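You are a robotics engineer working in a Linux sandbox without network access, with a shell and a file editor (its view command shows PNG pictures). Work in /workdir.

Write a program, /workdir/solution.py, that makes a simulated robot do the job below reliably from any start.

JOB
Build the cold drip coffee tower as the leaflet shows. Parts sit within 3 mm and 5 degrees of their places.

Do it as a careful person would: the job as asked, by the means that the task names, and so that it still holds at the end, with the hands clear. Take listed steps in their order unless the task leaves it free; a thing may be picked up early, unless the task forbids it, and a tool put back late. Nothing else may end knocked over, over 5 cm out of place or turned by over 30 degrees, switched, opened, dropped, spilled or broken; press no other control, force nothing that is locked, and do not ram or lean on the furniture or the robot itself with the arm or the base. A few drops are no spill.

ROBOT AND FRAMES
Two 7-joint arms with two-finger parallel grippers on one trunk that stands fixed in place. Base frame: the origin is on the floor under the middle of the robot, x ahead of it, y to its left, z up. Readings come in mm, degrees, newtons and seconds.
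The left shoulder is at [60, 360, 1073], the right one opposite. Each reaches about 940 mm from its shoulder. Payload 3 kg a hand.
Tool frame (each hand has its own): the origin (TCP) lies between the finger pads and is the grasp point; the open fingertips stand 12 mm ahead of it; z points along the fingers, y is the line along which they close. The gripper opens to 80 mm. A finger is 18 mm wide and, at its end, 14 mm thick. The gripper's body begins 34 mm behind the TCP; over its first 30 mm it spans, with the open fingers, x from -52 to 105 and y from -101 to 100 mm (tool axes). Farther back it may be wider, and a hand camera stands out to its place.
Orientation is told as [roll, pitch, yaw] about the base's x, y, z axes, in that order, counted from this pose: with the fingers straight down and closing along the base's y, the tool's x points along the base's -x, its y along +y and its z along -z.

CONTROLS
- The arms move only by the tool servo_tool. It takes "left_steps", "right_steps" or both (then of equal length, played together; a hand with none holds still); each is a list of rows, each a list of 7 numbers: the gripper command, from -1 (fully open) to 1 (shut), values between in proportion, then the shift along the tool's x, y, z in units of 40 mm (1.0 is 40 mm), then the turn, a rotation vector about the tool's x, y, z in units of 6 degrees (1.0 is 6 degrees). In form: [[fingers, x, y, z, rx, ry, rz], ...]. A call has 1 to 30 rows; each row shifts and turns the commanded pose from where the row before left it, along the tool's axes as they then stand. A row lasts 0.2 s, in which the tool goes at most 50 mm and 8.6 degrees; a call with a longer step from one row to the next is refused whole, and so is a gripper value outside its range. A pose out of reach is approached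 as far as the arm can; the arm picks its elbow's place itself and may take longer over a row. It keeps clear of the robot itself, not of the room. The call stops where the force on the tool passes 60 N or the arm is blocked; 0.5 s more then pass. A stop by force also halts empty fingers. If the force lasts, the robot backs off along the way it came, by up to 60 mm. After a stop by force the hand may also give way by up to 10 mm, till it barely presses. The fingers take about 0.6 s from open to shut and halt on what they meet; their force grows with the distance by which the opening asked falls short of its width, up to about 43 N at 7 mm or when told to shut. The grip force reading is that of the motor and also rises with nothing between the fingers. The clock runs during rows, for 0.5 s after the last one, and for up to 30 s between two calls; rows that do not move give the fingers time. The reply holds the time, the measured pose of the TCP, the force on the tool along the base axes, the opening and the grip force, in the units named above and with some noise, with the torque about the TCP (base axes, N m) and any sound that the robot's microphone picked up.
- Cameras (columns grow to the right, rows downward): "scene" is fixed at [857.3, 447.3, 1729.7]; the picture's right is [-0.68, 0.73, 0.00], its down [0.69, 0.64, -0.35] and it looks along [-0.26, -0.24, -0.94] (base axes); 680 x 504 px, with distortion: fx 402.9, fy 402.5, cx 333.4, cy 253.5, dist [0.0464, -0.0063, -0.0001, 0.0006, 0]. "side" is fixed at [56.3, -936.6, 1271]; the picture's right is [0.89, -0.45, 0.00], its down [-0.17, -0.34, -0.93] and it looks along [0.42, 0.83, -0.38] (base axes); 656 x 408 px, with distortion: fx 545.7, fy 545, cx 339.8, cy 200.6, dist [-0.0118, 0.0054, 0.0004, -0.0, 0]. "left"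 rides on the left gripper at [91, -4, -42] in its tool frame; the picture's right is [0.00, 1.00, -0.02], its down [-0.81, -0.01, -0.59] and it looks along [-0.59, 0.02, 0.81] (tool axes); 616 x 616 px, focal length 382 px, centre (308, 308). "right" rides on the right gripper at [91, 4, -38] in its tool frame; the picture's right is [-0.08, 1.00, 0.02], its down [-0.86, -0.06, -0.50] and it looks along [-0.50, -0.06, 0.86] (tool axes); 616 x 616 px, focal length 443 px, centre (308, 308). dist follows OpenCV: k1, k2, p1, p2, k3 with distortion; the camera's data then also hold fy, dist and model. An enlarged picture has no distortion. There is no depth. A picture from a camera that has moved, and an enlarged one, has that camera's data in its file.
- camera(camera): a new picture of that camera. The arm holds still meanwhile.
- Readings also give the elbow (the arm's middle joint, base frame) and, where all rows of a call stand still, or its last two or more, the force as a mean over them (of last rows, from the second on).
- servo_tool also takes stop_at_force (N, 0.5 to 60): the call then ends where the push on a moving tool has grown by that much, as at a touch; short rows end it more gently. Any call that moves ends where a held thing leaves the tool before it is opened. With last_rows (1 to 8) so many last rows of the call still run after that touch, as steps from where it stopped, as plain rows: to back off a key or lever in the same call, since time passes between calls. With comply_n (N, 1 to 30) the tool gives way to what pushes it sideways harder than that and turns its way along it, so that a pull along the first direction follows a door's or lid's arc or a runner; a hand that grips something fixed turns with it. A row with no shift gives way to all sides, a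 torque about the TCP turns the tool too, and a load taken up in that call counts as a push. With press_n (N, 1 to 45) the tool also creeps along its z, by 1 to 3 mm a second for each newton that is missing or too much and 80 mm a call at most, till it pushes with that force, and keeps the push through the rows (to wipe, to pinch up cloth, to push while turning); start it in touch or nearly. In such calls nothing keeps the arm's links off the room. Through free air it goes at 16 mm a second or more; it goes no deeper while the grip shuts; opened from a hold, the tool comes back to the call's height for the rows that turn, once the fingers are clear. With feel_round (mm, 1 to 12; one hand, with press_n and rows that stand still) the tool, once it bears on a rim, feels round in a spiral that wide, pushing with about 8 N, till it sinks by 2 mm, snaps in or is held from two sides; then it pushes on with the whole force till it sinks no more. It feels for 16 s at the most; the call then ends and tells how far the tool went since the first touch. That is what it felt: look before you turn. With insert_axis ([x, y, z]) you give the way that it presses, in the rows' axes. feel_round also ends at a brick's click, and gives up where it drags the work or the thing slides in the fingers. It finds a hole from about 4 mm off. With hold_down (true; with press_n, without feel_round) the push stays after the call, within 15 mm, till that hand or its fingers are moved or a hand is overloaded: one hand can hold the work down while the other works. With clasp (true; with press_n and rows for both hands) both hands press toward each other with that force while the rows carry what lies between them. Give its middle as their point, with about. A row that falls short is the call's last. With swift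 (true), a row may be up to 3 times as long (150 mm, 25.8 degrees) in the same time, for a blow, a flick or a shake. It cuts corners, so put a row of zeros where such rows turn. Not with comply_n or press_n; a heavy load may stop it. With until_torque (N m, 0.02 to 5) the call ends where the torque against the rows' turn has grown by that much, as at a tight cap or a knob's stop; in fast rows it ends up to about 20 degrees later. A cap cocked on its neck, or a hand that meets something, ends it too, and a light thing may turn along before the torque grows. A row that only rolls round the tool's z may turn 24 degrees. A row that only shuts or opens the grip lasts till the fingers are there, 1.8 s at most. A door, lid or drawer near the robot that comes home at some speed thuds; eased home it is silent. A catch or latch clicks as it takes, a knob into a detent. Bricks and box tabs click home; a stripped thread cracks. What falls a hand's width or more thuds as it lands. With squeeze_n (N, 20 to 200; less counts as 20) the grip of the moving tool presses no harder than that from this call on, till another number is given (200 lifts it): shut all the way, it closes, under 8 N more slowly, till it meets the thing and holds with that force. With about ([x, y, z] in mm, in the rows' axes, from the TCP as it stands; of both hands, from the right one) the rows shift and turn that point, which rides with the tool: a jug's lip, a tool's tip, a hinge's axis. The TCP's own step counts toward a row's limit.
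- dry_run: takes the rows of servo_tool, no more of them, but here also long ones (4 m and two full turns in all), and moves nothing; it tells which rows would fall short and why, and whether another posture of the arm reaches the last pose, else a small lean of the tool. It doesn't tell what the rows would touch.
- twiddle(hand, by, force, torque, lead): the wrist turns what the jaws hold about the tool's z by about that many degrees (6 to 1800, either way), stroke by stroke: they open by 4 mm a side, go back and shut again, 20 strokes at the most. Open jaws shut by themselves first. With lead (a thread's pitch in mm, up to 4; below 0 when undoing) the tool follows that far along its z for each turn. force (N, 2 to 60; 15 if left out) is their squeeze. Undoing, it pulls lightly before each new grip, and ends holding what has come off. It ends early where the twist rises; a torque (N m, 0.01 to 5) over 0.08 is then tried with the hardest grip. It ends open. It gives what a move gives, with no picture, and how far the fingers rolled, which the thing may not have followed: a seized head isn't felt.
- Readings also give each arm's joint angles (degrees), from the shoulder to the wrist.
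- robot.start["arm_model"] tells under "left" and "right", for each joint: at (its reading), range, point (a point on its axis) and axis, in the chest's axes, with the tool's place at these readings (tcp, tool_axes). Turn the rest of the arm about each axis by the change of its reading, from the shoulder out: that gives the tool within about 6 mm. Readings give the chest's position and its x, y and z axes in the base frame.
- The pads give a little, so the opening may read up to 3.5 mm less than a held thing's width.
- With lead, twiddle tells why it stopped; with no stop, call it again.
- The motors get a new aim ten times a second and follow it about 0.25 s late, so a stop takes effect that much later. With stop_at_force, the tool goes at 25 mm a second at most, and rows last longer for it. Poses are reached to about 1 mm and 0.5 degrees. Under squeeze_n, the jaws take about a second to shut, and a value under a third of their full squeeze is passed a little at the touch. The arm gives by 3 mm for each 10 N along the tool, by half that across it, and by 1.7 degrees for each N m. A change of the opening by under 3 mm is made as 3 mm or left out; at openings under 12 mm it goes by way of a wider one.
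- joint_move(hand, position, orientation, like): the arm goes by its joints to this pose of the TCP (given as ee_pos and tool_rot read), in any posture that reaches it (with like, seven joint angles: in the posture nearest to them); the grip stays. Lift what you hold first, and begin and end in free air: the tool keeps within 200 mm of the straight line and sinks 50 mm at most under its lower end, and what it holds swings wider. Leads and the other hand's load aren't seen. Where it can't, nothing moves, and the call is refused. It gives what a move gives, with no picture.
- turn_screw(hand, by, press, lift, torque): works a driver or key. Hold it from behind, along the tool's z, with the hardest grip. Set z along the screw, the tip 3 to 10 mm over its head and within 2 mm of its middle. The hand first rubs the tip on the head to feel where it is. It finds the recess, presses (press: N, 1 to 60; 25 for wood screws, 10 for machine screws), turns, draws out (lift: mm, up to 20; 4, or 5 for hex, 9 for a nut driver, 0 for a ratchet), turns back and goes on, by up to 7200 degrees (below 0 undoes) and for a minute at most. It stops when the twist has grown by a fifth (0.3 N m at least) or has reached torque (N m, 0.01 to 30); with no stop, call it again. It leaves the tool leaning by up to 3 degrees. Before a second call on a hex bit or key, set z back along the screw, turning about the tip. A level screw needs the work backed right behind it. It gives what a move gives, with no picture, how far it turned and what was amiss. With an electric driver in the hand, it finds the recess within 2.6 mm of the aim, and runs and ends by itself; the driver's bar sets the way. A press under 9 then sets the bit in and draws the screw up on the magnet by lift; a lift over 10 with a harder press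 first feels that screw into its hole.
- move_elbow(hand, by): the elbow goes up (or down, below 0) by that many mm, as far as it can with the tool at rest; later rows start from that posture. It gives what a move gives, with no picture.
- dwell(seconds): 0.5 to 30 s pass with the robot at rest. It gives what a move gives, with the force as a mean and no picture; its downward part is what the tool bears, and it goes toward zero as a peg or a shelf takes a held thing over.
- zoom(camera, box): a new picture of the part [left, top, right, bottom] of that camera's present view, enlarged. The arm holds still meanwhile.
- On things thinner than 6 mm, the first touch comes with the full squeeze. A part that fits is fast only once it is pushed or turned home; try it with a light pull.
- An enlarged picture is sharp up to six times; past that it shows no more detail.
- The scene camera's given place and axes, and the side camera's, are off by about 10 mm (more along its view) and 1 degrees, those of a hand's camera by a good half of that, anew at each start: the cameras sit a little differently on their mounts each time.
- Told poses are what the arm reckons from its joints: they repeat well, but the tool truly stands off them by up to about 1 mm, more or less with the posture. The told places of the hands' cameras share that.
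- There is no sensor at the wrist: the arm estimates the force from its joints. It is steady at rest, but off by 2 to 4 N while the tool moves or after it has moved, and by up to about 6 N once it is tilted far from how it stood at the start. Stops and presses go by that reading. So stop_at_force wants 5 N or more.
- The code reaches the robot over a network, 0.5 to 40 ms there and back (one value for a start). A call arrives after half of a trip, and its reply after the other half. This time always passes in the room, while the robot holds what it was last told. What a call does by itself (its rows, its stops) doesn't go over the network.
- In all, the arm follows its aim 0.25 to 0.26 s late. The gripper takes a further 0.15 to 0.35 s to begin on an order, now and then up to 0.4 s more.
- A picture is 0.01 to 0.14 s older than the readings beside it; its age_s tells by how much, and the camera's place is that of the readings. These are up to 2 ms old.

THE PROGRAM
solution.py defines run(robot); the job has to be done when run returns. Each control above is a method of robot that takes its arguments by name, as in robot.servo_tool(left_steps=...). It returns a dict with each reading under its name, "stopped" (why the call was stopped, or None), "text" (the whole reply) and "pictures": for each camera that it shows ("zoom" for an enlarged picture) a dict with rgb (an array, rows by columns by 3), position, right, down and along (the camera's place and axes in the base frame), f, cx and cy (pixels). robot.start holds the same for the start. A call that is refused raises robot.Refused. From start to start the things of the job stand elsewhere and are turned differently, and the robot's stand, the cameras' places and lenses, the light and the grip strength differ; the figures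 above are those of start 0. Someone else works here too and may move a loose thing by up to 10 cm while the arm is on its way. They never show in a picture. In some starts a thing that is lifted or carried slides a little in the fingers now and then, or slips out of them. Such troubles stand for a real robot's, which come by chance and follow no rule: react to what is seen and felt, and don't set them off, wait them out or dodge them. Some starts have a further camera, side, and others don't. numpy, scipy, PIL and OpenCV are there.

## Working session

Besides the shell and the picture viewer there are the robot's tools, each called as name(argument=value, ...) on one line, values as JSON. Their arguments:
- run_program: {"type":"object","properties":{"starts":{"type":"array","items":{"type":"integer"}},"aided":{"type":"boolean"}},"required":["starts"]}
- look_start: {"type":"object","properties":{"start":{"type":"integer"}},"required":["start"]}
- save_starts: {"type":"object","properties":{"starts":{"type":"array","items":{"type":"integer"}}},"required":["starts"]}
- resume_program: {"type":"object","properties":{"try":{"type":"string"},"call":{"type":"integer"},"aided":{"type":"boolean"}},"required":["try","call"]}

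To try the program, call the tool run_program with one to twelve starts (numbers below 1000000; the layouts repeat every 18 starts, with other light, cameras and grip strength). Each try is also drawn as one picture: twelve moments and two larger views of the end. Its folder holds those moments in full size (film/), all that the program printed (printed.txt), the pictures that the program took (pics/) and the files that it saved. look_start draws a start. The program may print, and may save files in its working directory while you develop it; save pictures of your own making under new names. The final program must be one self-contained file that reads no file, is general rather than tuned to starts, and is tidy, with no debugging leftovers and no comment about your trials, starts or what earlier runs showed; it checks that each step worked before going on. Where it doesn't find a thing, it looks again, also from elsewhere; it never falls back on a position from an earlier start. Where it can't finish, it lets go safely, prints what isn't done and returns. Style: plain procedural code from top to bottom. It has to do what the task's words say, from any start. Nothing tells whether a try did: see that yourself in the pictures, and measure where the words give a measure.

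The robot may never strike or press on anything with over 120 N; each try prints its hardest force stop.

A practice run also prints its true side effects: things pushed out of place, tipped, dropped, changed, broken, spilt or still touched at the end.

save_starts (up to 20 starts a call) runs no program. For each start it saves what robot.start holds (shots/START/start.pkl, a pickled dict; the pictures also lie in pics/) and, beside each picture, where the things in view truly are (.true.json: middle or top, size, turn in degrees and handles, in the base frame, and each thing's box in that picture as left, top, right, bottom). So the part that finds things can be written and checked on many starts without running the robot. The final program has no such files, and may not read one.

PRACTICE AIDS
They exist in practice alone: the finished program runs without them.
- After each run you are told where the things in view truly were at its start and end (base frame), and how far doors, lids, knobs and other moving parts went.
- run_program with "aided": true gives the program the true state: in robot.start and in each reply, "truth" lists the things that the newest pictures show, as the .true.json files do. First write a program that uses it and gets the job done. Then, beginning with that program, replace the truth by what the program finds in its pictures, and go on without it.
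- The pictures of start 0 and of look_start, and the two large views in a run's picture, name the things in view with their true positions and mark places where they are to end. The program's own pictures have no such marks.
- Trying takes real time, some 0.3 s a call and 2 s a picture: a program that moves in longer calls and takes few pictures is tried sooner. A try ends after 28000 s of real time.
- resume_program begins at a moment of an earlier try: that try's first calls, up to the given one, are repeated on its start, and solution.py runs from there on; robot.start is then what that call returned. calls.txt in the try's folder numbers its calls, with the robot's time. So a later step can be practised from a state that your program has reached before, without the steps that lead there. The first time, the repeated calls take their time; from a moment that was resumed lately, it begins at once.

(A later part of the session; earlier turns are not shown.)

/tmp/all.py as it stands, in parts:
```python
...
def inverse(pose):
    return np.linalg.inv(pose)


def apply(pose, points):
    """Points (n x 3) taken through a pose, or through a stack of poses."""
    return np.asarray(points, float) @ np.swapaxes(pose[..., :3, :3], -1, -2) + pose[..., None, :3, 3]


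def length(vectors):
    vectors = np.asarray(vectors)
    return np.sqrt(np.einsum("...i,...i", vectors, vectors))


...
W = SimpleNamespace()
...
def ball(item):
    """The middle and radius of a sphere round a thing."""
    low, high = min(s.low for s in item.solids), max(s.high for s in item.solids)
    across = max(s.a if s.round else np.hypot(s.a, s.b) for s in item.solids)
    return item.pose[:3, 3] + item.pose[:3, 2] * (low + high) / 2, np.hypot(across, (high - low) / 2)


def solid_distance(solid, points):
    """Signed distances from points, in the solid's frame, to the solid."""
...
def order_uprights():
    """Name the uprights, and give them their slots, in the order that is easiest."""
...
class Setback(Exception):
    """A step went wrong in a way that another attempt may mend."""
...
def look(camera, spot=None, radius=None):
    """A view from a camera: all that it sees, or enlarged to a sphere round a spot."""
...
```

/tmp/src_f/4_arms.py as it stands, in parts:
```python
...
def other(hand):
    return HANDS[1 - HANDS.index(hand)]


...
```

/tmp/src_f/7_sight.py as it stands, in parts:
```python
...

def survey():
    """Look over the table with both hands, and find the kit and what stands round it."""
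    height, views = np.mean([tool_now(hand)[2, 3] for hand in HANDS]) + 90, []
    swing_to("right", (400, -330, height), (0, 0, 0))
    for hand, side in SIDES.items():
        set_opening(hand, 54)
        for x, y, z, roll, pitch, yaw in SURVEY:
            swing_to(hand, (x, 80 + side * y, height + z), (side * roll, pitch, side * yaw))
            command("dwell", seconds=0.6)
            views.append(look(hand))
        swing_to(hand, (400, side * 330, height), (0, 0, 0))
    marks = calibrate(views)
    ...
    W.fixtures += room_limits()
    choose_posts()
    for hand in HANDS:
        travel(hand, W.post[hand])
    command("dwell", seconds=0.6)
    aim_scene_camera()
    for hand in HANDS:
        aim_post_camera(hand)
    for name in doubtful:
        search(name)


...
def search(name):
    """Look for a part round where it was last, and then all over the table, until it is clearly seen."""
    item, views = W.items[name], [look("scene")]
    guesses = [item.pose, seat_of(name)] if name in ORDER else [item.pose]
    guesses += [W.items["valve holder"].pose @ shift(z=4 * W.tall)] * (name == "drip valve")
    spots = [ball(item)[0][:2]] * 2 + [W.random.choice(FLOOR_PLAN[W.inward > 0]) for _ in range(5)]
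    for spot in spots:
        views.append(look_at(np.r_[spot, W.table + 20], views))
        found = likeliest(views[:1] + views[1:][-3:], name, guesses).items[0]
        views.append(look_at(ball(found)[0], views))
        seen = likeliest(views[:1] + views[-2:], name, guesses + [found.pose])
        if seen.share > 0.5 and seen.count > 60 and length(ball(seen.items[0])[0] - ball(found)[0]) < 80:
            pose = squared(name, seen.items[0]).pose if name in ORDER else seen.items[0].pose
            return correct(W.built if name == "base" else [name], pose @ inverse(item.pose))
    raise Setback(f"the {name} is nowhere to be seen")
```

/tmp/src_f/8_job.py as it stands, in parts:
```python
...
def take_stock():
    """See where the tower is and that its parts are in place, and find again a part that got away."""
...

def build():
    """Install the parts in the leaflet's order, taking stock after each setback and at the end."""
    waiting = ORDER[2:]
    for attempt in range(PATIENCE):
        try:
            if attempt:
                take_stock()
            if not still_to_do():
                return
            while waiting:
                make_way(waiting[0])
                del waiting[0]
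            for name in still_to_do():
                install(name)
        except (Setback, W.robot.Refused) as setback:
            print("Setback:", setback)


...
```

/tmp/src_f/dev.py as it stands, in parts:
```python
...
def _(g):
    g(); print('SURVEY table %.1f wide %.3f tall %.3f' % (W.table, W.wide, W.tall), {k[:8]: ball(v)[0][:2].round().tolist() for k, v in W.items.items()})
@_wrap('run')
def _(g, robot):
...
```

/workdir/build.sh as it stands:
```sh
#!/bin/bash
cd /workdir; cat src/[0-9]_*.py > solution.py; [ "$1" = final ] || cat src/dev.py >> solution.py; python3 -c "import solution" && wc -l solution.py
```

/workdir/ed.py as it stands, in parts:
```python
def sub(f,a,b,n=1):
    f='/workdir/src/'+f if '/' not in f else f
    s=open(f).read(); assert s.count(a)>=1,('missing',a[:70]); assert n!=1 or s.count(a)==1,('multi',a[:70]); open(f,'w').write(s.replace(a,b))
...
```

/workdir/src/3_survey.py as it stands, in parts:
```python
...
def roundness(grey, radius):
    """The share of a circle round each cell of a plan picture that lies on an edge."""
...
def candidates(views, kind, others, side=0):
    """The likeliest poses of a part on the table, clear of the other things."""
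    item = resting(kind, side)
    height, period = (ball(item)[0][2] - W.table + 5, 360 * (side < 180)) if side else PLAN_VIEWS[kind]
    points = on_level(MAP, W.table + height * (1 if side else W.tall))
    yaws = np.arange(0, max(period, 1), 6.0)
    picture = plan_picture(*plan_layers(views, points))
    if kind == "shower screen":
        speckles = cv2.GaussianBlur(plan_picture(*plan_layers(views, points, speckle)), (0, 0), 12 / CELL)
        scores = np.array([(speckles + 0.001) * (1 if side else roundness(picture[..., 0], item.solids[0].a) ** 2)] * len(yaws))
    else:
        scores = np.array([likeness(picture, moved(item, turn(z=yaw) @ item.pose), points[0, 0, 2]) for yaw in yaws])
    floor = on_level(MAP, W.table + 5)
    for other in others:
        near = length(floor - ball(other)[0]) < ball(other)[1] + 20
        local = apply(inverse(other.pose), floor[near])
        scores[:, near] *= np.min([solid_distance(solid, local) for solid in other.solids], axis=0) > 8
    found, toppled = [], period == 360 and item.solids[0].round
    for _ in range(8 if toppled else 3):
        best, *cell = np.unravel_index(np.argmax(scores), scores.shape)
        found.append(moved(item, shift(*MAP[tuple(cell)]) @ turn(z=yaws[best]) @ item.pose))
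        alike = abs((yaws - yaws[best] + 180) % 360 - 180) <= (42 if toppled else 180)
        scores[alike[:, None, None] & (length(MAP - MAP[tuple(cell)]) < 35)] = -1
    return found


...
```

```bash
cd /workdir && python3 - <<'E'
from ed import *
f='src/3_survey.py'
sub(f,'''        scores = np.array([(speckles + 0.001) * (1 if side else roundness(picture[..., 0], item.solids[0].a) ** 2)] * len(yaws))
''','''        rim = 1 if side else roundness(picture[..., 0], item.solids[0].a)
        scores = np.array([(speckles + 0.001) * rim ** 2] * len(yaws))
''')
sub(f,'''        near = length(floor - ball(other)[0]) < ball(other)[1] + 20
        local = apply(inverse(other.pose), floor[near])
        scores[:, near] *= np.min([solid_distance(solid, local) for solid in other.solids], axis=0) > 8
''','''        away = length(floor - ball(other)[0])
        near = away < ball(other)[1] + 20
        gap = np.min([solid_distance(solid, apply(inverse(other.pose), floor[near])) for solid in other.solids], axis=0)
        scores[:, near] *= (gap > 8) & (away[near] > 20)
''')
f='src/7_sight.py'
sub(f,'''    item, views = W.items[name], [look("scene")]
    guesses''','''    item, found, views = W.items[name], W.items[name], [look("scene")]
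    guesses''')
sub(f,'''name, guesses).items[0]
''','''name, guesses + [found.pose]).items[0]
''')
sub(f,'''pose @ inverse(item.pose))
    raise Setback(f"the {name} is nowhere''','''pose @ inverse(item.pose))
        found = seen.items[0]
    raise Setback(f"the {name} is nowhere''')
sub(f,'''    for name in doubtful:
        search(name)
''','''    return doubtful
''')
sub(f,'''and find the kit and what stands round it."""''','''and find the kit and what stands round it. Lists the parts in doubt."""''')
f='src/8_job.py'
sub(f,'''def build():''','''def build(doubtful):''')
sub(f,'''            if attempt:
                take_stock()
''','''            while doubtful:
                search(doubtful.pop(0))
            if not W.sides:
                order_uprights()
            if attempt:
                take_stock()
''')
sub(f,'''        survey()
        order_uprights()
        build()
''','''        build(survey())
''')
E
grep -h "   locate" runs/02[457]*/dev.txt runs/018*/dev.txt | awk '{n=$2; if (NF==5) n=$2"_"$3; print n, $(NF-1)}' | sort -k1,1 -k2,2n | awk '{a[$1]=a[$1]" "$2} END{for(k in a) print k, substr(a[k],1,60)}'; cat src/4_arms.py
```

```text
shower_screen  0.27 0.28 0.34 0.51 0.54 0.56 0.58 0.60 0.63 0.66 0.70 0.73
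base  0.78 0.82 0.82 0.82 0.83 0.84 0.84 0.86 0.86 0.87 0.87 0.87
upright  0.72 0.72 0.80 0.81 0.81 0.82 0.82 0.82 0.82 0.82 0.82 0.82
tank_lid  0.64 0.76 0.76 0.76 0.77 0.78 0.83 0.83 0.84 0.85 0.85 0.86
pale_shelf  0.69 0.70 0.75 0.79 0.80 0.82 0.84 0.84 0.84 0.84 0.85 0.86
grounds_glass  0.65 0.69 0.70 0.71 0.72 0.72 0.73 0.73 0.74 0.77 0.78 0.78
dark_shelf  0.71 0.74 0.75 0.77 0.80 0.82 0.82 0.83 0.83 0.85 0.86 0.86
valve_holder  0.50 0.53 0.58 0.61 0.61 0.61 0.62 0.63 0.65 0.65 0.66 0.66
water_tank  0.44 0.56 0.56 0.56 0.58 0.62 0.64 0.64 0.66 0.68 0.68 0.70
carafe  0.39 0.41 0.43 0.45 0.49 0.52 0.53 0.53 0.53 0.53 0.54 0.57
# ---------------------------------------------------------------------------------------------
# The arms: reach, room and routes
# ---------------------------------------------------------------------------------------------

DOWN = frame(np.diag([-1.0, 1.0, -1.0]), 0.0)
EASY_POSTURE = np.array([10.0, 10.0, 0.0, 110.0, 0.0, 60.0, -45.0])
EASY_RANGE = np.array([110.0, 100.0, 90.0, 110.0, 160.0, 130.0, 260.0])
ROOMY = 40.0

CLUTTER_HEIGHT = 290.0
FLOOR_CELL = 10.0
FLOOR_PLAN = np.stack(np.mgrid[-100:1200:FLOOR_CELL, -900:1000:FLOOR_CELL], axis=-1)


def other(hand):
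    return HANDS[1 - HANDS.index(hand)]


def tool_now(hand):
    rotation = Rotation.from_euler("xyz", W.reply[hand + "_tool_rot"], degrees=True).as_matrix()
    return frame(rotation, W.reply[hand + "_ee_pos"]) @ DOWN @ sag(hand, angles_now(hand)[None])[0]


def angles_now(hand):
    return np.array(W.reply[hand + "_joint angles"], float)


def forward(hand, angles):
    """Tool poses, joint places and joint axes for rows of joint angles."""
    arm, count = W.arms[hand], len(angles)
    poses, points, axes = np.tile(arm.chest, (count, 1, 1)), np.empty((count, 7, 3)), np.empty((count, 7, 3))
    for joint, (point, axis) in enumerate(zip(arm.points, arm.axes)):
        points[:, joint], axes[:, joint] = poses[:, :3, :3] @ point + poses[:, :3, 3], poses[:, :3, :3] @ axis
        turned = Rotation.from_rotvec(np.outer(angles[:, joint] - arm.at[joint], axis), degrees=True)
        poses[:, :3, :3] = poses[:, :3, :3] @ turned.as_matrix()
        poses[:, :3, 3] = points[:, joint] - poses[:, :3, :3] @ point
    return poses @ arm.tool, points, axes


def tool_at(hand, angles):
    return forward(hand, angles[None])[0][0]


def is_at(hand, angles):
    tools, joints, _ = forward(hand, np.array([angles, angles_now(hand)]))
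    return length(joints[0] - joints[1]).max() < 70 and length(tools[0, :, 3] - tools[1, :, 3]) + length(turn_between(*tools)) < 6


def strain(hand, angles):
    """How awkward postures are: far from the easy one, or near a joint's limit."""
    spare = np.minimum(angles - W.arms[hand].low, W.arms[hand].high - angles)
    return (((angles - EASY_POSTURE) / EASY_RANGE) ** 2 + np.maximum(1 - spare / 15, 0) ** 2).sum(axis=-1)


def span(first, second):
    """How far postures are apart."""
    return length((first - second) * (1, 1, 1, 1, 0.6, 0.6, 0.4))


def pose_keys(poses, strains):
    return np.c_[(poses[:, :3, 3] - 200 * poses[:, :3, 2]) / 250, poses[:, :3, 2], 0.6 * poses[:, :3, 0], 0.3 * strains]


def learn_arm(hand, start):
    """Read an arm's model and draw a stock of postures from which to solve for poses."""
    model = start["arm_model"][hand]
    low, high = np.array(model["range"], float).T + [[8], [-8]]
    low[3] = 36.0
    arm = W.arms[hand] = SimpleNamespace(
        at=model["at"], low=low, high=high, points=np.array(model["point"]), axes=unit(np.array(model["axis"])),
        tool=frame(Rotation.from_matrix(np.transpose(model["tool_axes"])).as_matrix(), model["tcp"]),
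        chest=frame(np.transpose(start["chest axes"]), start["chest position"]))
    stock = W.random.uniform(np.maximum(low, EASY_POSTURE - EASY_RANGE), np.minimum(high, EASY_POSTURE + EASY_RANGE),
                             (120000, 7))
    poses = forward(hand, stock)[0]
    ahead = poses[:, 0, 3] > 300
    arm.stock, arm.index = stock[ahead], cKDTree(pose_keys(poses[ahead], strain(hand, stock[ahead])))


def solve(hand, tools, angles, ease=0.0):
    """Joint angles for tool poses, found from the given ones, and their strain (inf if out of reach)."""
    arm = W.arms[hand]
    for step in range(14 if ease else 7):
        poses, points, axes = forward(hand, angles)
        error = np.c_[(tools[:, :3, 3] - poses[:, :3, 3]) / 250,
                      np.cross(poses[:, :3, :3], tools[:, :3, :3], axis=1).sum(axis=2) / 2]
        slopes = np.concatenate([np.cross(axes, poses[:, None, :3, 3] - points) / 250, axes], axis=2)
        inward = np.clip(angles, arm.low + 15, arm.high - 15) - angles
        drift = np.radians(ease * (step < 9) * (inward + (EASY_POSTURE - angles) * (70 / EASY_RANGE) ** 2))
        needed = error[..., None] - slopes.swapaxes(1, 2) @ drift[..., None]
        change = (slopes @ np.linalg.solve(slopes.swapaxes(1, 2) @ slopes + 0.002 * np.eye(6), needed))[..., 0] + drift
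        change /= np.maximum(1, abs(change).max(axis=1, keepdims=True) / 0.5)
        angles = np.clip(angles + np.degrees(change), arm.low, arm.high)
    return angles, np.where(length(error) < 0.003, strain(hand, angles), np.inf)


def postures(hand, tools, count):
    """For each tool pose, so many solutions in a row, with their strain."""
    nearest = W.arms[hand].index.query(pose_keys(tools, np.zeros(len(tools))), count)[1]
    return solve(hand, np.repeat(tools, count, axis=0), W.arms[hand].stock[nearest.ravel()], ease=0.6)


def finger_things(side, opening):
    base = turn(z=90 - 90 * side) @ shift(y=opening / 2)
    return [thing([box(8.75, 7, -6, 12)], base @ shift(y=7)),
            thing([box(9.5, 4.5, -23, 0)], base @ shift(y=10, z=-5) @ turn(x=32)),
            thing([box(10.5, 7.5, -39, -24)], base @ shift(y=18.5))]


def wrist_things(hand):
    """A hand without its fingers, in its tool frame. The camera comes last."""
    return [thing([box(20, 100, -62, -34), box(31, 102, -142, -54), box(13.5, 18, -86, -43, x=-38.5),
                   drum(46, -290, -95)], np.eye(4)),
            thing([box(32, 8, -8, 8)], shift(58, 0, -84) @ turn(y=-18)),
            thing([box(20, 17, -42, 0, x=2)], shift(*W.told_mount[hand][:3, 3]))]


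def spheres_in(items):
    """Spheres that fill things, as rows of x, y, z and radius."""
    rows = []
    for item, solid in ((item, solid) for item in items for solid in item.solids):
        half = np.array([solid.a, solid.b, (solid.high - solid.low) / 2])
        free, spacing = half - half.min(), max(half.min(), 8.0)
        grid = np.array(list(itertools.product(*(np.linspace(-f, f, int(2 * f / spacing + 1.9)) for f in free))))
        if solid.round:
            grid[:, :2] *= np.minimum(1, free[0] / (length(grid[:, :2]) + 1e-9))[:, None]
        centres = apply(item.pose, grid + (solid.x, 0, solid.low + half[2]))
        rows.append(np.c_[centres, np.full(len(grid), half.min())])
    return np.vstack(rows)


def carried(poses, spheres):
    """Spheres taken along to each of a stack of poses."""
    return np.dstack([apply(poses, spheres[:, :3]), np.tile(spheres[:, 3], (len(poses), 1))])


def hand_spheres(hand, tools, openings):
    """Spheres that fill a hand's body, and others that fill its fingers, at each tool pose."""
    fingers = []
    for side in (-1, 1):
        fingers.append(carried(tools, spheres_in(finger_things(side, 0.0))))
        fingers[-1][..., :3] += (side * np.reshape(openings, (-1, 1)) / 2 * tools[:, :3, 1])[:, None]
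    return carried(tools, spheres_in(wrist_things(hand))), np.hstack(fingers)


def arm_spheres(hand, angles):
    """Spheres round the arm from the elbow to the wrist, for each posture."""
    tools, points, axes = forward(hand, angles)
    elbow, wrist, across = points[:, 3], points[:, 4], axes[:, 5] * -SIDES[hand]
    back = axes[:, 4] * np.sign(((elbow - wrist) * axes[:, 4]).sum(axis=1, keepdims=True))
    spheres = [(points[:, 2], 70), (elbow, 100), (tools[:, :3, 3] - 207 * tools[:, :3, 2], 54)]
    spheres += [(wrist + far * back, 60) for far in (0, 75, 150, 225, 300)]
    spheres += [(wrist + far * back + out * across, size) for far, out, size in ((0, 75, 58), (75, 85, 40), (150, 70, 40))]
    return np.stack([np.c_[centres, np.full(len(centres), size)] for centres, size in spheres], axis=1)


def robot_things(hand, tool, angles, opening):
    """An arm and its hand as things. The camera comes last."""
    links = [thing([drum(0.9 * size, -0.9 * size, 0.9 * size)], shift(*centre))
             for *centre, size in arm_spheres(hand, angles[None])[0]]
    own = finger_things(-1, opening) + finger_things(1, opening) + wrist_things(hand)
    return links + [moved(item, tool @ item.pose) for item in own]


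def robot_now(hand):
    return robot_things(hand, tool_now(hand), angles_now(hand), W.reply[hand + "_gripper_width"])


def gaps(spheres, items):
    """For each row of spheres, the least distance to the things, up to ROOMY."""
    flat = spheres.reshape(-1, 4)
    least, low, high = np.full(len(flat), ROOMY), flat.min(axis=0), flat.max(axis=0)
    for item in items:
        middle, radius = ball(item)
        if length(middle - np.clip(middle, low[:3], high[:3])) < radius + high[3] + ROOMY:
            near = np.flatnonzero(length(flat[:, :3] - middle) < radius + flat[:, 3] + least)
            local = (flat[near, :3] - item.pose[:3, 3]) @ item.pose[:3, :3]
            for solid in item.solids if len(near) else ():
                least[near] = np.minimum(least[near], solid_distance(solid, local) - flat[near, 3])
    return least.reshape(len(spheres), -1).min(axis=1)


def heights(spheres):
    """For each row of spheres, the least height over the table."""
    return (spheres[..., 2] - spheres[..., 3]).min(axis=1) - W.table


def tightness(gap, least):
    """The cost of a gap: endless below the least that will do, and fading as it widens."""
    return np.where(gap < least, np.inf, 14 / (np.clip(gap, least, ROOMY) - least + 3) - 14 / (ROOMY - least + 3))


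def on_floor_plan(chart, points):
    """What a chart of the room says under points."""
    cells = (points[..., :2] - FLOOR_PLAN[0, 0]) / FLOOR_CELL
    return ndimage.map_coordinates(chart, np.moveaxis(cells, -1, 0), order=1, mode="nearest")


def trespass(spheres):
    """The cost of reaching low into room where other things may stand, or are seen to stand."""
    cost, overhead = 0.0, spheres[..., 2] - W.table - CLUTTER_HEIGHT
    for chart, softness in ((W.to_doubt, 60), (W.to_clutter, 10)):
        spare = np.maximum(on_floor_plan(chart, spheres), overhead) - spheres[..., 3]
        cost = cost + np.maximum(20 - spare.min(axis=1), 0) / softness
    return cost


def peril(middles):
    """The cost of holding a part where it would fall far, or miss the table, if it slipped."""
    return np.maximum(70 - on_floor_plan(W.inward, middles), 0) / 45 + (middles[..., 2] - W.table) / 250


def judge_paths(hand, paths, openings, obstacles):
    """The cost of each short path of tool poses (inf if blocked or out of reach) and the joint angles at its end."""
    costs, ends = np.zeros(len(paths)), np.zeros((len(paths), 7))
    shoulder = apply(W.arms[hand].chest, W.arms[hand].points[:1])
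    costs[(length(paths[..., :3, 3] - 207 * paths[..., :3, 2] - shoulder) > 806).any(axis=1)] = np.inf
    for tools in paths.swapaxes(0, 1):
        live = np.flatnonzero(np.isfinite(costs))
        if not len(live):
            return costs, ends
        body, fingers = hand_spheres(hand, tools[live], openings[live])
        gap = np.minimum(gaps(np.hstack([body, fingers]), obstacles), heights(body) - 3)
        costs[live] = np.maximum(costs[live], tightness(np.where(heights(fingers) > 0, gap, 0), 0.5) + trespass(body))
    angles, worst = postures(hand, paths[live, 0], 3)
    for tools in paths[live].swapaxes(0, 1):
        before = angles
        angles, strains = solve(hand, np.repeat(tools, 3, axis=0), angles)
        links = arm_spheres(hand, angles)
        cramp = tightness(np.minimum(gaps(links, obstacles), heights(links)), 10) + trespass(links)
        worst = np.maximum(worst, strains + cramp + (abs(angles - before).max(axis=1) / 30) ** 2)
    best = 3 * np.arange(len(live)) + worst.reshape(-1, 3).argmin(axis=1)
    costs[live], ends[live] = costs[live] + worst[best], angles[best]
    return costs, ends


def judge_postures(hand, angles, obstacles):
    """For each posture, the least gap round the arm and what it holds, and any other cost of passing through it."""
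    tools = forward(hand, angles)[0]
    spheres, cost = [*hand_spheres(hand, tools, W.reply[hand + "_gripper_width"]), arm_spheres(hand, angles)], 0.0
    if hand in W.held:
        item, poses = W.items[W.held[hand].name], tools @ inverse(W.held[hand].pose)
        spheres.append(carried(poses, spheres_in([moved(item, np.eye(4))])))
        tipping = (lean(poses) / (12 if item.kind == "grounds glass" else 45)) ** 2 * item.solids[0].round
        cost = np.minimum(tipping, 8) + peril(spheres[-1][..., :3].mean(axis=1))
    spheres = np.hstack(spheres)
    return np.minimum(gaps(spheres, obstacles), heights(spheres)), cost + trespass(spheres)


def stages(hand, first, last, obstacles):
    """The arm strays from the line of a long move, so a leg is cut the shorter the closer it passes to things."""
    gap = judge_postures(hand, np.linspace(first, last, 30), obstacles)[0].min()
    return np.linspace(first, last, int(span(first, last) / max(gap, 15)) + 2)[1:]


def find_route(hand, goal, obstacles):
    """Postures through which the arm gets to the goal posture in straight, free moves. Empty if none is found."""
    ends = np.array([angles_now(hand), goal])
    shares = W.random.uniform(-0.15, 1.15, (200, 1)).clip(0, 1)
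    between = ends[0] + shares * (ends[1] - ends[0])
    tools, (start, end) = forward(hand, between)[0], forward(hand, ends)[0]
    tools[:, :3, 3] = start[:3, 3] + shares * (end[:3, 3] - start[:3, 3])
    tools[:, :3, 3] += W.random.normal((-50, 0, 80), (75, 80, 80), (200, 3)) * W.random.uniform(0.2, 1.6, (200, 1))
    if hand in W.held and W.items[W.held[hand].name].solids[0].round:
        upright = Rotation.from_rotvec(np.cross((tools @ inverse(W.held[hand].pose))[:, :3, 2], UP))
        tools[:, :3, :3] = upright.as_matrix() @ tools[:, :3, :3]
    nodes = np.vstack([ends, solve(hand, tools, between)[0]])
    shortfalls = 6 - judge_postures(hand, ends, obstacles)[0]

    def risk_of(angles):
        """A gap may be narrow only close to an end at which it is so already."""
        gap, cost = judge_postures(hand, angles, obstacles)
        allowance = np.maximum(shortfalls - length(angles[:, None] - ends) * (0.5 + shortfalls.clip(0) / 30), 0)
        return cost + 3 * tightness(gap + allowance.max(axis=1), 3)

    risks = risk_of(nodes)
    given = min(risks[:2].max(), 12.0)
    risks = np.r_[0, 0, np.maximum(risks[2:] - given / 2, 0)]
    spans = span(nodes[:, None], nodes)
    costs, checked = 0.4 + spans / 100 + np.maximum.outer(risks, risks), np.zeros(spans.shape, bool)
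    for _ in range(250):
        previous = dijkstra(costs, indices=1, return_predecessors=True)[1]
        if previous[0] < 0:
            break
        route = [0]
        while route[-1] != 1:
            route.append(previous[route[-1]])
        legs = [leg for leg in zip(route, route[1:]) if not checked[leg]]
        if not legs:
            return [stop for a, b in zip(route, route[1:]) for stop in stages(hand, nodes[a], nodes[b], obstacles)]
        for a, b in legs:
            leg = np.linspace(nodes[a], nodes[b], int(spans[a, b] / 2.5) + 3)
            risk = risk_of(leg)
            peak = max(risk.max() - max(min(risk[k], 12.0) * (node < 2) for k, node in ((0, a), (-1, b))), 0)
            costs[a, b] = costs[b, a] = 0.4 + spans[a, b] / 100 * (1 + risk.mean()) + 2 * peak
            checked[a, b] = checked[b, a] = True
            # Legs that pass close to the worst of this one are likely to be bad as well.
            to_worst = span(nodes, np.average(leg, axis=0, weights=np.clip(risk, 0.1, 20) ** 4))
            costs += ~checked * min(peak / 4, 1) * np.exp((spans - np.add.outer(to_worst, to_worst)) / 4)
        costs[~checked] *= 1.02
    return []
```

```bash
cd /workdir && python3 - <<'E'
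from ed import *
sub('src/dev.py',"    g(); print('SURVEY","    d = g(); print('SURVEY")
sub('src/dev.py',"for k, v in W.items.items()})\n","for k, v in W.items.items()}, d); return d\n")
E
./build.sh && python3 -c "import ast;ast.parse(open('solution.py').read())" && cat sm.py
```

```text
2091 solution.py
"python3 sm.py 014 [starts] : compact summary of dev.txt"
import sys,glob,re
run=sys.argv[1]
ds=sorted(glob.glob(f'runs/{run}_start*'),key=lambda d:int(d.split('start')[1]))
for d in ds:
    s=d.split('start')[1]
    if sys.argv[2:] and s not in sys.argv[2:]: continue
    try: L=open(d+'/dev.txt').read().split('\n')
    except FileNotFoundError: print(d,'no dev.txt'); continue
    out=[];hits=0;cur=None
    for l in L:
        if l.startswith('SURVEY'): out.append(l[7:l.index('{')])
        elif l.startswith(('PICK','HAND_OVER','PLACE','LAY')):
            m=re.match(r'(\S+) (.*?) ([lr])\[.*\](\S+) t',l)
            nm=''.join(w[:3] for w in m[2].split())
            if nm!=cur: out.append('| '+nm); cur=nm
            out.append({'PICK':'','HAND_OVER':'>','PLACE':'=','LAY_DOWN':'_'}[m[1]]+m[3]+m[4]); hits=0
        elif 'enter [' in l and l.endswith('HIT'): hits+=1
        elif 'after release' in l:
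            f=re.search(r"'foot (\S+)'",l)
            if hits: out.append('x%d'%hits)
        elif l.startswith('   !') and l.split()[3]!='hardest': out.append('<'+l[5:110]+'>')
        elif 'REFUSED' in l: out.append('REF')
        elif l and not l.startswith(' '): out.append('\n    **'+l[:120])
    print(s,' '.join(out))
```

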